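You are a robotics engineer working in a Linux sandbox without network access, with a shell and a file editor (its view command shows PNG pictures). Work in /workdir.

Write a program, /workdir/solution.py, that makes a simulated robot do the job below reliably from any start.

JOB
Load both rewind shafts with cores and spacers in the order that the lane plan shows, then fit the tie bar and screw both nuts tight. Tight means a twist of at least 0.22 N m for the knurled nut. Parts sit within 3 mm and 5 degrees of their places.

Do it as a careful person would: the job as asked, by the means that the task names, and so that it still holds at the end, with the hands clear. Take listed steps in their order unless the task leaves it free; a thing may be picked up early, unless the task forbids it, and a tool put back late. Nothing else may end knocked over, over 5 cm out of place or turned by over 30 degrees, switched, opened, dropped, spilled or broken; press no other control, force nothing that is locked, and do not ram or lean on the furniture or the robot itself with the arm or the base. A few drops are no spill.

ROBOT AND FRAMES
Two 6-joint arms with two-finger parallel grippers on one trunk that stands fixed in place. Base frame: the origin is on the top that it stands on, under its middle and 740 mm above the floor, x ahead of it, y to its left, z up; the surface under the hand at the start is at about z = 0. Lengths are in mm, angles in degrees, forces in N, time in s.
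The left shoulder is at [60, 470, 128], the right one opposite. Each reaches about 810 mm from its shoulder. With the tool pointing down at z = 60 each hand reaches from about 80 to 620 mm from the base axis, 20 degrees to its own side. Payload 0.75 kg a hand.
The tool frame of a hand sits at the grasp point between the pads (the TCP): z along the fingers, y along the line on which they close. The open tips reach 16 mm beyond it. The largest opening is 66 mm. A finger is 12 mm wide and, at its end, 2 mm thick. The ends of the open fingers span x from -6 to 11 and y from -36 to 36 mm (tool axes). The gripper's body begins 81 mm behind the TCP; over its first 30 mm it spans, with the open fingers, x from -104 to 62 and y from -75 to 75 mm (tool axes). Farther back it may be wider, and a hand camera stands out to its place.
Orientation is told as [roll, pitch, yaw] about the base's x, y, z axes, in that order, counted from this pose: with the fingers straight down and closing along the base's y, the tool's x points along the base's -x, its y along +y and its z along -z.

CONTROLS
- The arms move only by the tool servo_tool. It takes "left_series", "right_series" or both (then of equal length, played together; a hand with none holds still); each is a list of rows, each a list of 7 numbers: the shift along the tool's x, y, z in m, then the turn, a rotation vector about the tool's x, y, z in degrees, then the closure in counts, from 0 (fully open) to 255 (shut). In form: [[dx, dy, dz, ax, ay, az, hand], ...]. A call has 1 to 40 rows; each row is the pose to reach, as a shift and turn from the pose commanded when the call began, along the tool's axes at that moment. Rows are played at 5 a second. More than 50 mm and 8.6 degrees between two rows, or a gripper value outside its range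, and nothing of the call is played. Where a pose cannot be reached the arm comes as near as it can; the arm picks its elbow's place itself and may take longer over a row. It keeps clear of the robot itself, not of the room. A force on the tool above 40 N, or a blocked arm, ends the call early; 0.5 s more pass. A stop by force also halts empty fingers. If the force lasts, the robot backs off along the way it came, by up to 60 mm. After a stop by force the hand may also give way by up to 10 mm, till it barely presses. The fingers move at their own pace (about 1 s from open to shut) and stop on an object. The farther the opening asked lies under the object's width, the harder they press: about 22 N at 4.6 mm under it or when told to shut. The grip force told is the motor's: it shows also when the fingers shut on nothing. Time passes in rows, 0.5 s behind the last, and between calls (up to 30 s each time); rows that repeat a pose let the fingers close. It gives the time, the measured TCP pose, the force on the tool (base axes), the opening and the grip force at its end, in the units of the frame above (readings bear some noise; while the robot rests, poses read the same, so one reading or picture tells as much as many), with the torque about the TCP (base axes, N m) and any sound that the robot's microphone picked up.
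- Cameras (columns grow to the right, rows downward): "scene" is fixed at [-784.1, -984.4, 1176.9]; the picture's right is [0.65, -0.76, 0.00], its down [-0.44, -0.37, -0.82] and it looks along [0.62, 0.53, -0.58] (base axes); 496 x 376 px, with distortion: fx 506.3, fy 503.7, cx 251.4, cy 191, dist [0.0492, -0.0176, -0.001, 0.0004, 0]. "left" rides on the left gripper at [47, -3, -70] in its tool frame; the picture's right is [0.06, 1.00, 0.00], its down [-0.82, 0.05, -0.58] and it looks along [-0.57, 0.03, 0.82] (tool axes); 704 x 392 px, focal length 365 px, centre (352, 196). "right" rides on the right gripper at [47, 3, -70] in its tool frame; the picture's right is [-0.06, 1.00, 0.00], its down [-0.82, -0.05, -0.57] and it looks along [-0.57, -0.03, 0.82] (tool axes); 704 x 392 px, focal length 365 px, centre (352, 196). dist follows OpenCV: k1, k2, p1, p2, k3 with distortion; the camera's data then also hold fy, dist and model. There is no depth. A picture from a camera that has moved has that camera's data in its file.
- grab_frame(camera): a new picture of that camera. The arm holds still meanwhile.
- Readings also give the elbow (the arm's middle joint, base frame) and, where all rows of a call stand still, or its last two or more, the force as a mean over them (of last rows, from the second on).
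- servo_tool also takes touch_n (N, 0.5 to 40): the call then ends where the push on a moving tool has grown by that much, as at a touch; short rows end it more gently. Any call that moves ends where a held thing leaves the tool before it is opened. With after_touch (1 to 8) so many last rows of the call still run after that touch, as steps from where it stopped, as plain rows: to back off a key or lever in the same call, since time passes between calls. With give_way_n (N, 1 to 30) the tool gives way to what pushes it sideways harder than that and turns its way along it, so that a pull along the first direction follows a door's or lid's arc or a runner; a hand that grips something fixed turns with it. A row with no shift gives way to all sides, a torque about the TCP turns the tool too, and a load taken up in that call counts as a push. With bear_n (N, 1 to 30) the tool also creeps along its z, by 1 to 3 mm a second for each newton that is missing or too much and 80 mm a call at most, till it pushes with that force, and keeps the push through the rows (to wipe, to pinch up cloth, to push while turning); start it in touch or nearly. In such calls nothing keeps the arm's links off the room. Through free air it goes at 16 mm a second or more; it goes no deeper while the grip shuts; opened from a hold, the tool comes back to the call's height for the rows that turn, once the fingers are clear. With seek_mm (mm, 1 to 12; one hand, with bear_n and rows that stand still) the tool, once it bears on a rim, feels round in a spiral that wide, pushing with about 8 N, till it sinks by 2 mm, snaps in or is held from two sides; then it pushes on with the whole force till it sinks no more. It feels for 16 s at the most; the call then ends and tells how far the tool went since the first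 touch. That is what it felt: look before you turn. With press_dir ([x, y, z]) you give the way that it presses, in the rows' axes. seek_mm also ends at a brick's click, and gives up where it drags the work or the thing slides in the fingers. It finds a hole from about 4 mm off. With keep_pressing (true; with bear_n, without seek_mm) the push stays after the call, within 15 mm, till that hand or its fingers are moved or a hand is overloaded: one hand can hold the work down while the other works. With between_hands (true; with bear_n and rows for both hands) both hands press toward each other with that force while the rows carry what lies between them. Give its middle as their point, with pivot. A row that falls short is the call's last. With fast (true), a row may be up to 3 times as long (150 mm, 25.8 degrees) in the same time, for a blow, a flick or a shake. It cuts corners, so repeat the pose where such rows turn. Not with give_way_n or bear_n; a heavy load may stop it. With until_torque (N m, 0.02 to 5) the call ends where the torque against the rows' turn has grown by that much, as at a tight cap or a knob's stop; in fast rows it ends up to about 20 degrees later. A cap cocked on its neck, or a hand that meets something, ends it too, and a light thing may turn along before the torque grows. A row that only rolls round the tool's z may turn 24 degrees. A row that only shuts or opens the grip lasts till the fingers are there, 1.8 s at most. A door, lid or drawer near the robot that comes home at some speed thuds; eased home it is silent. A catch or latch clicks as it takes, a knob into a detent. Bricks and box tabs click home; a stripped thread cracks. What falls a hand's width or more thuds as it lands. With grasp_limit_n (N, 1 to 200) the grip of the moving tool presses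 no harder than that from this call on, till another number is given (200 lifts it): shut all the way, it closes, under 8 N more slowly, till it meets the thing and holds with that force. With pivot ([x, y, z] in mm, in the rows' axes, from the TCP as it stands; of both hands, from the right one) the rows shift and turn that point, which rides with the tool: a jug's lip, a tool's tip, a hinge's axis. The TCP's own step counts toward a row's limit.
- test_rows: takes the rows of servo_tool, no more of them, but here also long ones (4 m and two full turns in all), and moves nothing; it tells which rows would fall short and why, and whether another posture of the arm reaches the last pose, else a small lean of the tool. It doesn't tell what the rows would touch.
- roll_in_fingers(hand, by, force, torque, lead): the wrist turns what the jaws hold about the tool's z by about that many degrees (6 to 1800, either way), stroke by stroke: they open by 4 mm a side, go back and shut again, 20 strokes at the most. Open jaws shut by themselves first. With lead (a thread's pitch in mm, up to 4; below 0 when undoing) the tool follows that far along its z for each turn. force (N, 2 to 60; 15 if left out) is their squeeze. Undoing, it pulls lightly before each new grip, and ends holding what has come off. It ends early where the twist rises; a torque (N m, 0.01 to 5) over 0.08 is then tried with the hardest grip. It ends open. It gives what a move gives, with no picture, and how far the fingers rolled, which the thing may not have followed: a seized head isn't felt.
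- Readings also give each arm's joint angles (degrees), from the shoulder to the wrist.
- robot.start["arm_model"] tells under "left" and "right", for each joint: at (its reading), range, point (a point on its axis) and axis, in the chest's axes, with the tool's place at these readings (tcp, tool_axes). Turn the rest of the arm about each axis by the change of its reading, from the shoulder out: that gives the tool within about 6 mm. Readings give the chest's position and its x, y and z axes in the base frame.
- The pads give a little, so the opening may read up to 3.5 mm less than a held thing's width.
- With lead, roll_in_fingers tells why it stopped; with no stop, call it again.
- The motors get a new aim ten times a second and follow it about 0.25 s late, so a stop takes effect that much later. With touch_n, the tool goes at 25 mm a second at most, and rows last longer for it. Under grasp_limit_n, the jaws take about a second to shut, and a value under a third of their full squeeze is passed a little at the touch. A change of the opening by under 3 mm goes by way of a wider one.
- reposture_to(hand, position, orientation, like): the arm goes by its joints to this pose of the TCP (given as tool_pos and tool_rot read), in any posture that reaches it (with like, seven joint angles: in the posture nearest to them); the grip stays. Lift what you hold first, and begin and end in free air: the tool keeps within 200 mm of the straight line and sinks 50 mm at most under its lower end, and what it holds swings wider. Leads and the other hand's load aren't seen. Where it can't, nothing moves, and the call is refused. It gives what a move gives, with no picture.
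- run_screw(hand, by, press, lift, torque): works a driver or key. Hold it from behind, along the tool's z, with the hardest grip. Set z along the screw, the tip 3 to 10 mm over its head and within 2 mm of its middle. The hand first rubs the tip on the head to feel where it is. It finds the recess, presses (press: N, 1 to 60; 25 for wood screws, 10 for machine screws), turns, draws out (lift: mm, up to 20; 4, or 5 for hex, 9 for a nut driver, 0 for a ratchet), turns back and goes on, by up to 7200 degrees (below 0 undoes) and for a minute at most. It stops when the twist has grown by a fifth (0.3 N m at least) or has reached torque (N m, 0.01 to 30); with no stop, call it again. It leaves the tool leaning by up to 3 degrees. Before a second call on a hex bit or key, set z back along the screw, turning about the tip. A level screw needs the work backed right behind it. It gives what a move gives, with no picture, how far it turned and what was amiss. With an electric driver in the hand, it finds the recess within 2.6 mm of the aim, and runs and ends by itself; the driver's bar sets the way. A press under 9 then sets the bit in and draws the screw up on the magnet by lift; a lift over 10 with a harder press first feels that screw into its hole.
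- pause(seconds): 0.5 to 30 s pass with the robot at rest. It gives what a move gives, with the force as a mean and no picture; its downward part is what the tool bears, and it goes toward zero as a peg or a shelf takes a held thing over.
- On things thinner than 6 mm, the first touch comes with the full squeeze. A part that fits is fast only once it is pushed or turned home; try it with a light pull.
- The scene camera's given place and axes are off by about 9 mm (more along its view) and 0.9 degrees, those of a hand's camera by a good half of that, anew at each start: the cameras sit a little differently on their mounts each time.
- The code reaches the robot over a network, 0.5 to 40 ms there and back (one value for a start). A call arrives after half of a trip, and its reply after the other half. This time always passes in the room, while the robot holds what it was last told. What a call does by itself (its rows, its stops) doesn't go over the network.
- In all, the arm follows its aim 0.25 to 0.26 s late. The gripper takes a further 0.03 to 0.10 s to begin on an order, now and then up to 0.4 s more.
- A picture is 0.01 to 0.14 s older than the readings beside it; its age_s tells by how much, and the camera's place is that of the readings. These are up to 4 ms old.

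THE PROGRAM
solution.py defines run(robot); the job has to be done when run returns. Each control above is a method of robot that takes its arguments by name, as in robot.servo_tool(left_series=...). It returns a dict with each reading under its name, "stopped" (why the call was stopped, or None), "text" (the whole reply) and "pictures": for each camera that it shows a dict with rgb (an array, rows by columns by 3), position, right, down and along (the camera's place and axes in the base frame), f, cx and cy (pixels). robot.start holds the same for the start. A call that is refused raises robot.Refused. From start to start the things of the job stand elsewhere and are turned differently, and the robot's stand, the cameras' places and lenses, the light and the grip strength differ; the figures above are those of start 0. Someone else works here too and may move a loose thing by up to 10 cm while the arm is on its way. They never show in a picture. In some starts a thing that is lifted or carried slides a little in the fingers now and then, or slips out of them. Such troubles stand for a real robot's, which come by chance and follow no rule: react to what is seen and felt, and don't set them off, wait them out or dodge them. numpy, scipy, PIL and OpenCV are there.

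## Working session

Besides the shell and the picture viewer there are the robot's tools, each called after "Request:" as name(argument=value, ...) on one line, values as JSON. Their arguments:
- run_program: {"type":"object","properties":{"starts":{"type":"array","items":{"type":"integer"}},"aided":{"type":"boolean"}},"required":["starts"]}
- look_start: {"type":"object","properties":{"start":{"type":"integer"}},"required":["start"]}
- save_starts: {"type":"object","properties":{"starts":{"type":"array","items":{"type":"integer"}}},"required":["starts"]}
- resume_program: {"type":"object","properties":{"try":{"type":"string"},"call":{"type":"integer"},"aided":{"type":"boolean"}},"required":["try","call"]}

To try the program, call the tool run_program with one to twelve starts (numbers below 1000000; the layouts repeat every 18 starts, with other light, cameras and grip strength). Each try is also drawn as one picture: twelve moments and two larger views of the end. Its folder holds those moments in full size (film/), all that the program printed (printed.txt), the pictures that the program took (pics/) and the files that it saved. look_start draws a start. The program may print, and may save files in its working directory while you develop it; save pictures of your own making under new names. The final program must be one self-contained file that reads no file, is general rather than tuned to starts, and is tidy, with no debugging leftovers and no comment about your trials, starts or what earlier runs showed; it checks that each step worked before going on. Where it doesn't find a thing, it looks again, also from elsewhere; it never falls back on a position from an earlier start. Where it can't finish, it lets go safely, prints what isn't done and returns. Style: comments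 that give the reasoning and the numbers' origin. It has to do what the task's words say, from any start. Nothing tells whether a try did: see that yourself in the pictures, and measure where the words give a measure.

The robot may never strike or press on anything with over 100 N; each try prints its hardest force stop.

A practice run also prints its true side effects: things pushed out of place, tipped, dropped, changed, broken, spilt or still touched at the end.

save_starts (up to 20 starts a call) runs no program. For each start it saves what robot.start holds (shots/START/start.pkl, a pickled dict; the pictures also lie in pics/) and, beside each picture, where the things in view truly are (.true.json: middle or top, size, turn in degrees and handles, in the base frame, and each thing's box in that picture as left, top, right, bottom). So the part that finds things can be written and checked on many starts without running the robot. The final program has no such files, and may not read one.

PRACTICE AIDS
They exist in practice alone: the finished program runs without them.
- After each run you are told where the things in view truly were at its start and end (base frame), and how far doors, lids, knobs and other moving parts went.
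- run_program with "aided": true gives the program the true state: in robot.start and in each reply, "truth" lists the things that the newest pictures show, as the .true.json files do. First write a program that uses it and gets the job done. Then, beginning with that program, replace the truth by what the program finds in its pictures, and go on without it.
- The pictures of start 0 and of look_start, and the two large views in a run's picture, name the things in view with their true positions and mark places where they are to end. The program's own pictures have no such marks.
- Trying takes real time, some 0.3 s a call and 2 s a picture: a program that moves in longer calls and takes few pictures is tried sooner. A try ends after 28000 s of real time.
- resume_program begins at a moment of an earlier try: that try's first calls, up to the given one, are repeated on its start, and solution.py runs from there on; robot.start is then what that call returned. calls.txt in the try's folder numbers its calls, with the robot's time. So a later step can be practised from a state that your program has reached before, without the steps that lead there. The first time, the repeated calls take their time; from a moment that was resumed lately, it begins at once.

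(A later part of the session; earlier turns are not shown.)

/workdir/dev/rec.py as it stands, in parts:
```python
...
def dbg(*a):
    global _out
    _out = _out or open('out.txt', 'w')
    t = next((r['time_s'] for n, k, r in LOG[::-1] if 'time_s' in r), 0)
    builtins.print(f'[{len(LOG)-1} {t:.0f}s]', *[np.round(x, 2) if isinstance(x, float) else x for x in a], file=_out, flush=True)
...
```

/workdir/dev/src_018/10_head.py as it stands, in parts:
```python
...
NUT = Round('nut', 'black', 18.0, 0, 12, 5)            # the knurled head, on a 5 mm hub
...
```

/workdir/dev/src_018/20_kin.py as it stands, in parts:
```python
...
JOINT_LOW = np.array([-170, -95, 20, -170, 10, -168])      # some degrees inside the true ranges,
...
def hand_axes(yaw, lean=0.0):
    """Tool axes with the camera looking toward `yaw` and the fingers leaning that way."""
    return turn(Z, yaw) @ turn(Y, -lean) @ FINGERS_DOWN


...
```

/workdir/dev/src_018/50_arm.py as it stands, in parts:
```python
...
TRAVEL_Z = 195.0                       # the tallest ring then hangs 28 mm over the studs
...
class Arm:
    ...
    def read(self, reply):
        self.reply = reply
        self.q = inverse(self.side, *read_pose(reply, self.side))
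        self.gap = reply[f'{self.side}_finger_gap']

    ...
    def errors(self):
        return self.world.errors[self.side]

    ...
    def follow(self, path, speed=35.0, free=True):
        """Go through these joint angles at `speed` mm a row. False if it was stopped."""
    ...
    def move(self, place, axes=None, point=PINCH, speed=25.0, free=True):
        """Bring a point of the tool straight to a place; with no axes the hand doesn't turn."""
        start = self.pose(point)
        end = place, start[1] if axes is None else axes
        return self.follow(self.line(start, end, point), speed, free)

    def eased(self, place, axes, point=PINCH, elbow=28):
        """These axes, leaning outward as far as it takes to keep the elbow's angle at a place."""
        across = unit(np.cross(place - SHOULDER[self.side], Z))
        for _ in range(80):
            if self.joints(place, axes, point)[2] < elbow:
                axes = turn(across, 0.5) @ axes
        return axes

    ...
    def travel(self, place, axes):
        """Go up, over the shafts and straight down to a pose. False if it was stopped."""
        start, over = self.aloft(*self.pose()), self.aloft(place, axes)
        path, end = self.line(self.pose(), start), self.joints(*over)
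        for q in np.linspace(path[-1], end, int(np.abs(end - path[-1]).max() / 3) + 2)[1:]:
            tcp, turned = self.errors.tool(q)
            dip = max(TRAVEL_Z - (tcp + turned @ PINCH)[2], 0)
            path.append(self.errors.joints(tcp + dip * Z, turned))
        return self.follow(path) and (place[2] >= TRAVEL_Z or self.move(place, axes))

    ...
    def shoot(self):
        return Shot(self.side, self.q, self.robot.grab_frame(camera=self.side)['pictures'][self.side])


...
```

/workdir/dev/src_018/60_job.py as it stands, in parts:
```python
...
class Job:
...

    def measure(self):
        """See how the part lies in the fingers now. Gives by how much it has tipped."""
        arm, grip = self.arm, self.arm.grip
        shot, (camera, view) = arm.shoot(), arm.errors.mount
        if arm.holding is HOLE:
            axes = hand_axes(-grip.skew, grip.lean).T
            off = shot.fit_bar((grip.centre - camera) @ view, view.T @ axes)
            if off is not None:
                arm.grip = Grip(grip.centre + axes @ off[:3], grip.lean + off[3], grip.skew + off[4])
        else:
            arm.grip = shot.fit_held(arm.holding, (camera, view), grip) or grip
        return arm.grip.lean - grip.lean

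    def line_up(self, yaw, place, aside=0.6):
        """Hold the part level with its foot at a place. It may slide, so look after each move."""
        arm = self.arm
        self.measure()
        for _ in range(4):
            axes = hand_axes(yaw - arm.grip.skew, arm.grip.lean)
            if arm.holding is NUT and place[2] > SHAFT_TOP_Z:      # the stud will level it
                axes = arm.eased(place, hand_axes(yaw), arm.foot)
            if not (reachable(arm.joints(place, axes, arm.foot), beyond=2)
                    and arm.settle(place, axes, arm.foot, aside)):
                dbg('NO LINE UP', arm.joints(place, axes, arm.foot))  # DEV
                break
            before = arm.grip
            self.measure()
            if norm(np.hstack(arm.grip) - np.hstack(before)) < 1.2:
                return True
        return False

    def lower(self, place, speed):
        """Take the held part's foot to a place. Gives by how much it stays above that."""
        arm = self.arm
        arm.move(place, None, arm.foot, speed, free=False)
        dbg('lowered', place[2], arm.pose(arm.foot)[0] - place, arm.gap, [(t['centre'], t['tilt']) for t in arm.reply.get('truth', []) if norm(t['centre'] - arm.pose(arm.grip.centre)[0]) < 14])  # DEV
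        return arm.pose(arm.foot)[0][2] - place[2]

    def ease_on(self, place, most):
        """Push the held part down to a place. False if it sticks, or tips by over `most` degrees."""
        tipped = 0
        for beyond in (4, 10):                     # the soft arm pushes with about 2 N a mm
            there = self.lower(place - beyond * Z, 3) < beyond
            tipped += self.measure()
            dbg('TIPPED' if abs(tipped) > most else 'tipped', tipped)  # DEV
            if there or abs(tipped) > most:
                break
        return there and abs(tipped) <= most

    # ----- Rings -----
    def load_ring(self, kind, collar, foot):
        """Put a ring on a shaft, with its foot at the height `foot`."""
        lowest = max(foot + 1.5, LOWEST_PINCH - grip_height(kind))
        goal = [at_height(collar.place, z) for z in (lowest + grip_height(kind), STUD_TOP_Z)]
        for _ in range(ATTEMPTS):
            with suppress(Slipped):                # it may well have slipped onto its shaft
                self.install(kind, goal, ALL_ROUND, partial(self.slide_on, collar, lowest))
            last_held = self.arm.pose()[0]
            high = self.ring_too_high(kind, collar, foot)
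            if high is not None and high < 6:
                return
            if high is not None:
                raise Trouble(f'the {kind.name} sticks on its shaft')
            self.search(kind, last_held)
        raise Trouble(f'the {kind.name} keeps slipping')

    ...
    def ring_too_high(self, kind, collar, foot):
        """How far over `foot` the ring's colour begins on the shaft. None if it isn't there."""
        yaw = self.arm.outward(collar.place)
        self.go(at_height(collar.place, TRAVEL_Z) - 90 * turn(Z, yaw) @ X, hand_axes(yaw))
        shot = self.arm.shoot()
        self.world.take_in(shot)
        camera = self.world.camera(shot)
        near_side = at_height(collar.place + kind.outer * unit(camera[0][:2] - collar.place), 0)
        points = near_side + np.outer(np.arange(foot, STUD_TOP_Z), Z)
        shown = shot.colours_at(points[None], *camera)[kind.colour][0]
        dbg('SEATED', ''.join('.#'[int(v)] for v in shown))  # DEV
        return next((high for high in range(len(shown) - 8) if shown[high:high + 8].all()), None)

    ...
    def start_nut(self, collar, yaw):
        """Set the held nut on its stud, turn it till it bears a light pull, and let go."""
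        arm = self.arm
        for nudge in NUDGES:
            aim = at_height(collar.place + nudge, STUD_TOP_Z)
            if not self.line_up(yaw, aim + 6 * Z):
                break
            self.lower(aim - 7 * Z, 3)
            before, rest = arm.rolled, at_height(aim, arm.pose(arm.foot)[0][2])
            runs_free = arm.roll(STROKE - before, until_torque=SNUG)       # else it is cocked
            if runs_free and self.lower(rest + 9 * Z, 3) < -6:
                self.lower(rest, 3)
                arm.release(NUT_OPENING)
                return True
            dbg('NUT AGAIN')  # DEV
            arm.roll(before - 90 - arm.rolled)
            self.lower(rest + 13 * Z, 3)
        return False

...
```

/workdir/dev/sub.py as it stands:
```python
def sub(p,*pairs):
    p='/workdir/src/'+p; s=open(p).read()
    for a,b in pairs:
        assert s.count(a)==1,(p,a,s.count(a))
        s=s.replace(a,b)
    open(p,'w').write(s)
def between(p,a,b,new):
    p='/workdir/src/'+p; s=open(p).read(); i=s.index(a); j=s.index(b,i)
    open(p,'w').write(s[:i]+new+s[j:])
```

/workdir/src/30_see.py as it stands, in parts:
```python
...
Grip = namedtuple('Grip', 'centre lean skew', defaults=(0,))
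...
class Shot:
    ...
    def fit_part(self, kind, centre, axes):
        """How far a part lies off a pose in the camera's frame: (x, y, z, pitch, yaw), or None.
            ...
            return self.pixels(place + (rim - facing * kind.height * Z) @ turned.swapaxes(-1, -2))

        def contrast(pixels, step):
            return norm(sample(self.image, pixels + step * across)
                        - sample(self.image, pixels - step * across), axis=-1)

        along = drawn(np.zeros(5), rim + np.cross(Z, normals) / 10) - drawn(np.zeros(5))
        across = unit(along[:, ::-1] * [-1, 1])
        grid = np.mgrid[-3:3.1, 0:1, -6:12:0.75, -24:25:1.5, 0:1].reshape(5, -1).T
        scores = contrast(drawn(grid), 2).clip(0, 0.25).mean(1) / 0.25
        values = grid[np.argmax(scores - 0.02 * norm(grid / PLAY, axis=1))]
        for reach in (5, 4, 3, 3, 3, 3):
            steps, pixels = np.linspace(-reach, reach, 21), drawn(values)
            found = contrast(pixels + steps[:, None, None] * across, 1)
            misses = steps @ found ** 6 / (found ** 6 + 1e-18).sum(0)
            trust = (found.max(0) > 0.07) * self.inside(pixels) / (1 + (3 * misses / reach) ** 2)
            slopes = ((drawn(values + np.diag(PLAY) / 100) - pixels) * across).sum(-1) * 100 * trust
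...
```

```bash
cd /workdir && python3 - <<'E'
exec(open('dev/sub.py').read())
sub('30_see.py',("np.mgrid[-3:3.1, 0:1, -6:12:0.75, -24:25:1.5, 0:1]","np.mgrid[-3:3.1, -1:1.1, -6:12:0.75, -24:25:1.5, 0:1]"))
E
python3 dev/t11.py | grep seat;  python3 dev/t9.py | cut -c1-200
```

```text
017_start12 308 seat [ 0.31 -0.16  0.83  0.31  0.07] 0.93 | [ 0.34 -0.19  0.5   0.05  0.09] 0.84
017_start13 286 seat [ 0.41  0.16  0.76  0.32 -0.23] 0.81 | [ 0.38  0.24  0.47  0.12 -0.3 ] 0.75
017_start16 281 seat [-0.16  0.35  1.07  0.34 -0.12] 0.89 | [ 0.19  0.31  0.66  0.18 -0.12] 0.89
017_start2 278 seat [ 15.21  -1.84  -2.61 -11.52   1.91] 0.08 | [  0.4    0.15   6.53 -18.55   0.66] 0.11
017_start2 306 seat [ 0.46 -0.67  0.34  0.35 -0.03] 0.75 | [ 0.06 -0.66  0.19  0.11 -0.03] 0.73
017_start3 326 seat [-0.18 -0.6   0.64  0.13 -0.04] 0.83 | [-0.03 -0.59  0.48  0.08 -0.06] 0.8
018_start15 326 seat [0.31 0.36 0.78 0.38 0.21] 0.79 | [0.48 0.26 0.41 0.19 0.23] 0.79
018_start16 288 seat [ 0.41 -0.34  0.54  0.27 -0.02] 0.89 | [ 0.28 -0.32  0.26  0.01 -0.03] 0.86
018_start17 290 seat [ 0.04 -0.96  1.14  0.33  0.4 ] 0.84 | [ 0.19 -0.92  0.79  0.13  0.37] 0.8
018_start3 328 seat [ 1.19 -0.36  0.48  0.35  0.2 ] 0.81 | [ 0.63 -0.36  0.33  0.04  0.2 ] 0.77
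016_start12 95 spacer 15 mm old change [-0.16 -0.21 -5.46 11.54] new [ 0.03 -0.03  0.01 -7.89] 0.87  [([364.0, -179.0, 115.0], 8)]
016_start12 101 spacer 15 mm old change [ 0.23 -0.09 -5.84 14.76] new [ 0.07 -0.02  0.02 -4.64] 0.92  [([363.0, -178.0, 115.0], 7)]
016_start12 107 spacer 15 mm old change [  0.45  -0.28  -0.18 -44.57] new [ 0.09 -0.03 -0.03 -6.45] 0.94  [([363.0, -179.0, 117.0], 9)]
016_start16 132 core 22 mm old change [-0.27 -0.27 -1.84  3.77] new [-0.34  0.04  0.59 -6.3 ] 0.96  [([363.0, -129.0, 119.0], 8)]
016_start3 145 spacer 15 mm old change [ 0.2   0.01 -7.34 11.85] new [ -0.15   0.05   1.02 -11.26] 0.72  [([363.0, -79.0, 118.0], 15)]
017_start12 330 nut old change [ 13.81   1.47 -12.83 -27.67] new [ 0.05 -0.04 -0.06 -0.06] 0.72 
017_start12 383 nut old change [ 13.18   1.39 -12.68 -28.03] new [ 0.08 -0.05 -0.16 -0.36] 0.79 
017_start12 423 nut old change [ 13.17   1.44 -13.25 -26.83] new [ 0.01 -0.02 -0.07 -0.41] 0.81 
017_start12 534 nut old change [ 11.07   1.26 -10.64 -28.21] new [ 0.03 -0.04 -0.06 -0.07] 0.81 
017_start12 575 nut old change [ 13.03   1.38 -12.71 -28.04] new [ 0.09 -0.03 -0.15 -0.41] 0.83 
017_start12 628 nut old change [ 19.61   7.08 -24.28   4.44] new [ 0.18 -0.01 -0.39 -0.97] 0.64 
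017_start12 659 nut old change [  0.24   0.62  -0.32 -38.34] new [ 0.14 -0.01 -0.33 -1.19] 0.82 
017_start12 715 nut old change [ 13.45   1.08 -13.72 -50.64] new [ 0.11 -0.05 -0.17 -0.37] 0.78 
017_start12 748 nut old change [ 13.88   1.15 -14.38 -50.42] new [ 0.06 -0.01 -0.15 -0.53] 0.8 
017_start12 775 nut old change [ 13.4    1.58 -13.22 -27.97] new [ 0.08 -0.08 -0.16 -0.46] 0.83 
017_start12 815 nut old change [ 14.78   1.7  -14.47 -27.55] new [ 0.22 -0.1  -0.39 -1.04] 0.83 
017_start12 936 nut old change [ 13.27   2.1  -14.8  -41.37] new [ 0.1  -0.08 -0.22 -0.8 ] 0.8 
017_start16 181 spacer 30 mm old change [-1.56 -0.25  0.79 -5.02] new [ 0.18 -0.14  0.48  0.01] 0.96 
017_start16 183 spacer 30 mm old change [-0.02 -0.04  0.01 -0.07] new [-0.    0.   -0.02 -0.04] 0.91 
017_start16 185 spacer 30 mm old change [ 0.59  0.08 -1.72 -4.34] new [-0.21 -0.02  1.47 -3.98] 0.56 0 [([364.0, -11.0, 123.0], 6)]
017_start2 319 nut old change [ 0.15  0.02 -0.19 -0.05] new [ 2.43  0.09  2.65 21.12] 0.36 
017_start2 424 nut old change [ 16.99   2.04 -16.2  -25.83] new [ 0.2  -0.   -0.32 -0.72] 0.79 
017_start2 448 nut old change [  8.81   1.28  -7.51 -29.88] new [ 0.26  0.   -0.4  -0.75] 0.82 
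017_start3 345 nut old change [ 0.1   0.02 -0.02 -0.62] new [ 2.51  0.1  -0.08 12.67] 0.41 
017_start3 446 nut old change [ 17.41   0.64 -19.47 -46.26] new [ 0.21 -0.03 -0.43 -1.22] 0.73 
017_start3 479 nut old change [ 17.62   0.66 -20.15 -45.9 ] new [ 0.21 -0.02 -0.45 -1.33] 0.75 
017_start3 509 nut old change [ 17.46   0.74 -18.29 -23.6 ] new [ 0.06 -0.   -0.11 -0.28] 0.72 
017_start3 549 nut old change [ 0.58  0.05 -0.48 -1.25] new [ 2.04  0.05  1.61 17.04] 0.51 
017_start3 550 nut old change [  5.73   0.25  -5.12 -16.28] new [ 2.04  0.06  1.66 17.14] 0.51 
017_start3 621 nut old change [  6.32   0.34  -5.74 -15.33] new [ 0.17 -0.01 -0.34 -0.8 ] 0.75 
017_start3 662 nut old change [  7.76   0.39  -7.28 -24.05] new [ 1.88  0.14  1.81 17.09] 0.49 
017_start3 701 nut old change [ 0.73  0.04 -0.6  -1.71] new [ 0.06  0.02 -0.09 -0.02] 0.77 
017_start3 708 nut old change [  6.26   0.29  -5.99 -21.39] new [-0.03  0.    0.05  0.03] 0.72 
018_start12 261 core 22 mm old change [  9.07  -5.82 -12.6   21.21] new [-0.34 -0.05  0.49 -0.24] 0.81 
018_start12 265 core 22 mm old change [ 2.39  1.48  0.4  -4.92] new [ 0.    0.21  0.2  21.41] 0.49 
018_start15 110 spacer 22 mm old change [-2.17  0.3   3.13 -9.61] new [-0.63  0.01  1.1  -0.31] 0.94 
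018_start15 120 spacer 22 mm old change [ -3.26   0.32   4.8  -10.49] new [-0.    0.01  0.01  0.04] 0.95 1 [([314.0, -12.0, 120.0], 1)]
018_start15 122 spacer 22 mm old change [-0.18  0.16  0.29 -0.11] new [ 0.02  0.   -0.05 -0.14] 0.95 1 [([313.0, -16.0, 153.0], 1)]
018_start15 126 spacer 22 mm old change [-0.12 -0.02  0.09 -0.06] new [ 0.1  -0.05 -0.01  0.05] 0.97 
018_start15 128 spacer 22 mm old change [ 0.06 -0.16 -0.02  0.06] new [-0.01  0.01 -0.   -0.09] 0.99 
018_start15 295 spacer 22 mm old change [-2.45 -0.36  3.99 -9.78] new [-0.04  0.04  0.08  0.11] 0.92 
018_start16 186 spacer 30 mm old change [-1.22 -0.21  0.94 -4.88] new [-0.11 -0.08  0.28  0.06] 0.93 
018_start16 189 spacer 30 mm old change [-0.02  0.01 -0.02  0.06] new [-0.01  0.01 -0.02 -0.03] 0.86 
018_start17 300 nut old change [  0.42   0.25   1.61 -18.86] new [ 0.34  0.17 -0.82  1.99] 0.9 
0.38254678607175324
core 15 mm 112 diff [ 0.01 -0.02  0.03 -0.04] share [0.67 0.82 0.92] first off [-0.41  0.06  0.69 -0.27] [0.28 0.06 0.75 0.39] later [0.04 0.02 0.12 0.47]
core 22 mm 81 diff [-0.02  0.01  0.03  0.21] share [0.49 0.81 0.93] first off [-0.28 -0.02  0.49 -0.52] [0.42 0.07 0.72 0.5 ] later [0.04 0.02 0.07 0.4 ]
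core 30 mm 38 diff [-0.07  0.    0.04  0.32] share [0.78 0.85 0.93] first off [-0.44 -0.01  0.62 -0.4 ] [0.37 0.1  0.32 0.29] later [0.04 0.02 0.06 0.2 ]
spacer 15 mm 114 diff [ 0.02 -0.01 -0.01  0.48] share [0.72 0.83 0.93] first off [-0.37 -0.07  0.98  0.01] [0.29 0.06 0.64 0.43] later [0.03 0.04 0.13 0.57]
spacer 22 mm 103 diff [ 0.15  0.02 -0.15  0.42] share [0.75 0.8  0.95] first off [-0.58  0.05  0.92 -0.25] [0.49 0.07 0.63 0.7 ] later [0.04 0.02 0.06 0.21]
spacer 30 mm 32 diff [ 0.01  0.03 -0.15  0.97] share [0.56 0.86 0.96] first off [-0.33 -0.06  0.75  0.19] [0.64 0.08 0.43 0.57] later [0.05 0.02 0.08 0.17]
nut 105 diff [-0.23 -0.02  0.45 -0.26] share [0.36 0.65 0.82] first off [ 0.15 -0.04  0.22  0.96] [0.4  0.1  0.42 0.64] later [0.19 0.05 0.39 1.25]
```

```bash
cd /workdir && cat > /tmp/e.py <<'E'
exec(open('dev/sub.py').read())
between('60_job.py','    def measure(self):','    def line_up(','''    def measure(self):
        """See how the part lies in the fingers now. False if it should show but doesn't."""
        arm, grip = self.arm, self.arm.grip
        camera, view = arm.errors.mount
        axes = hand_axes(-grip.skew, grip.lean).T
        off = arm.shoot().fit_part(arm.holding, (grip.centre - camera) @ view, view.T @ axes)
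        if off is not None:
            arm.grip = Grip(grip.centre + axes @ off[:3], grip.lean + off[3], grip.skew + off[4])
        return off is not None or arm.holding is NUT       # a nut is lost against the dark bar

''')
sub('60_job.py',("""            self.measure()
            if norm(np.hstack(arm.grip) - np.hstack(before)) < 1.2:""","""            if self.measure() and norm(np.hstack(arm.grip) - np.hstack(before)) < 1.2:"""),
("""        tipped = 0
        for beyond in (4, 10):                     # the soft arm pushes with about 2 N a mm
            there = self.lower(place - beyond * Z, 3) < beyond
            tipped += self.measure()
            dbg('TIPPED' if abs(tipped) > most else 'tipped', tipped)  # DEV
            if there or abs(tipped) > most:
                break
        return there and abs(tipped) <= most
""","""        level = self.arm.grip.lean
        for beyond in (4, 10):                     # the soft arm pushes with about 2 N a mm
            there = self.lower(place - beyond * Z, 3) < beyond
            if not self.measure() or abs(self.arm.grip.lean - level) > most:
                dbg('TIPPED', self.arm.grip.lean - level)  # DEV
                return False
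            if there:
                return True
        return False
"""),
("high is not None and high < 6:","high is not None and high < 9:"),
("TRAVEL_Z) - 90 * turn","TRAVEL_Z) - 130 * turn"),
("self.lower(rest + 9 * Z, 3) < -6","self.lower(rest + 9 * Z, 3) < -4.5"))
sub('50_arm.py',("""        return self.follow(path) and (place[2] >= TRAVEL_Z or self.move(place, axes))""",
"""        axes = self.eased(place, axes, elbow=JOINT_LOW[2] + 4)
        return self.follow(path) and (place[2] >= TRAVEL_Z or self.move(place, axes))"""))
E
python3 /tmp/e.py; dev/build.sh dev; for s in $(seq 0 17); do python3 - <<E
import json,glob
T={}
for f in glob.glob('/workdir/shots/$s/pics/*.true.json'):
    d=json.load(open(f))
    for t in (d if isinstance(d,list) else d.get('things',d.values())): T[t['name']]=t
print($s,[(k,v.get('centre') or v.get('top')) for k,v in T.items() if 'shaft' in k.lower() or 'plate' in k.lower() or 'fixture' in k.lower() or 'stand' in k.lower()])
E
done
```

```text
1462 solution.py
0 []
1 []
2 []
3 []
4 []
5 []
6 []
7 []
8 []
9 []
10 []
11 []
12 []
13 []
14 []
15 []
16 []
17 []
```

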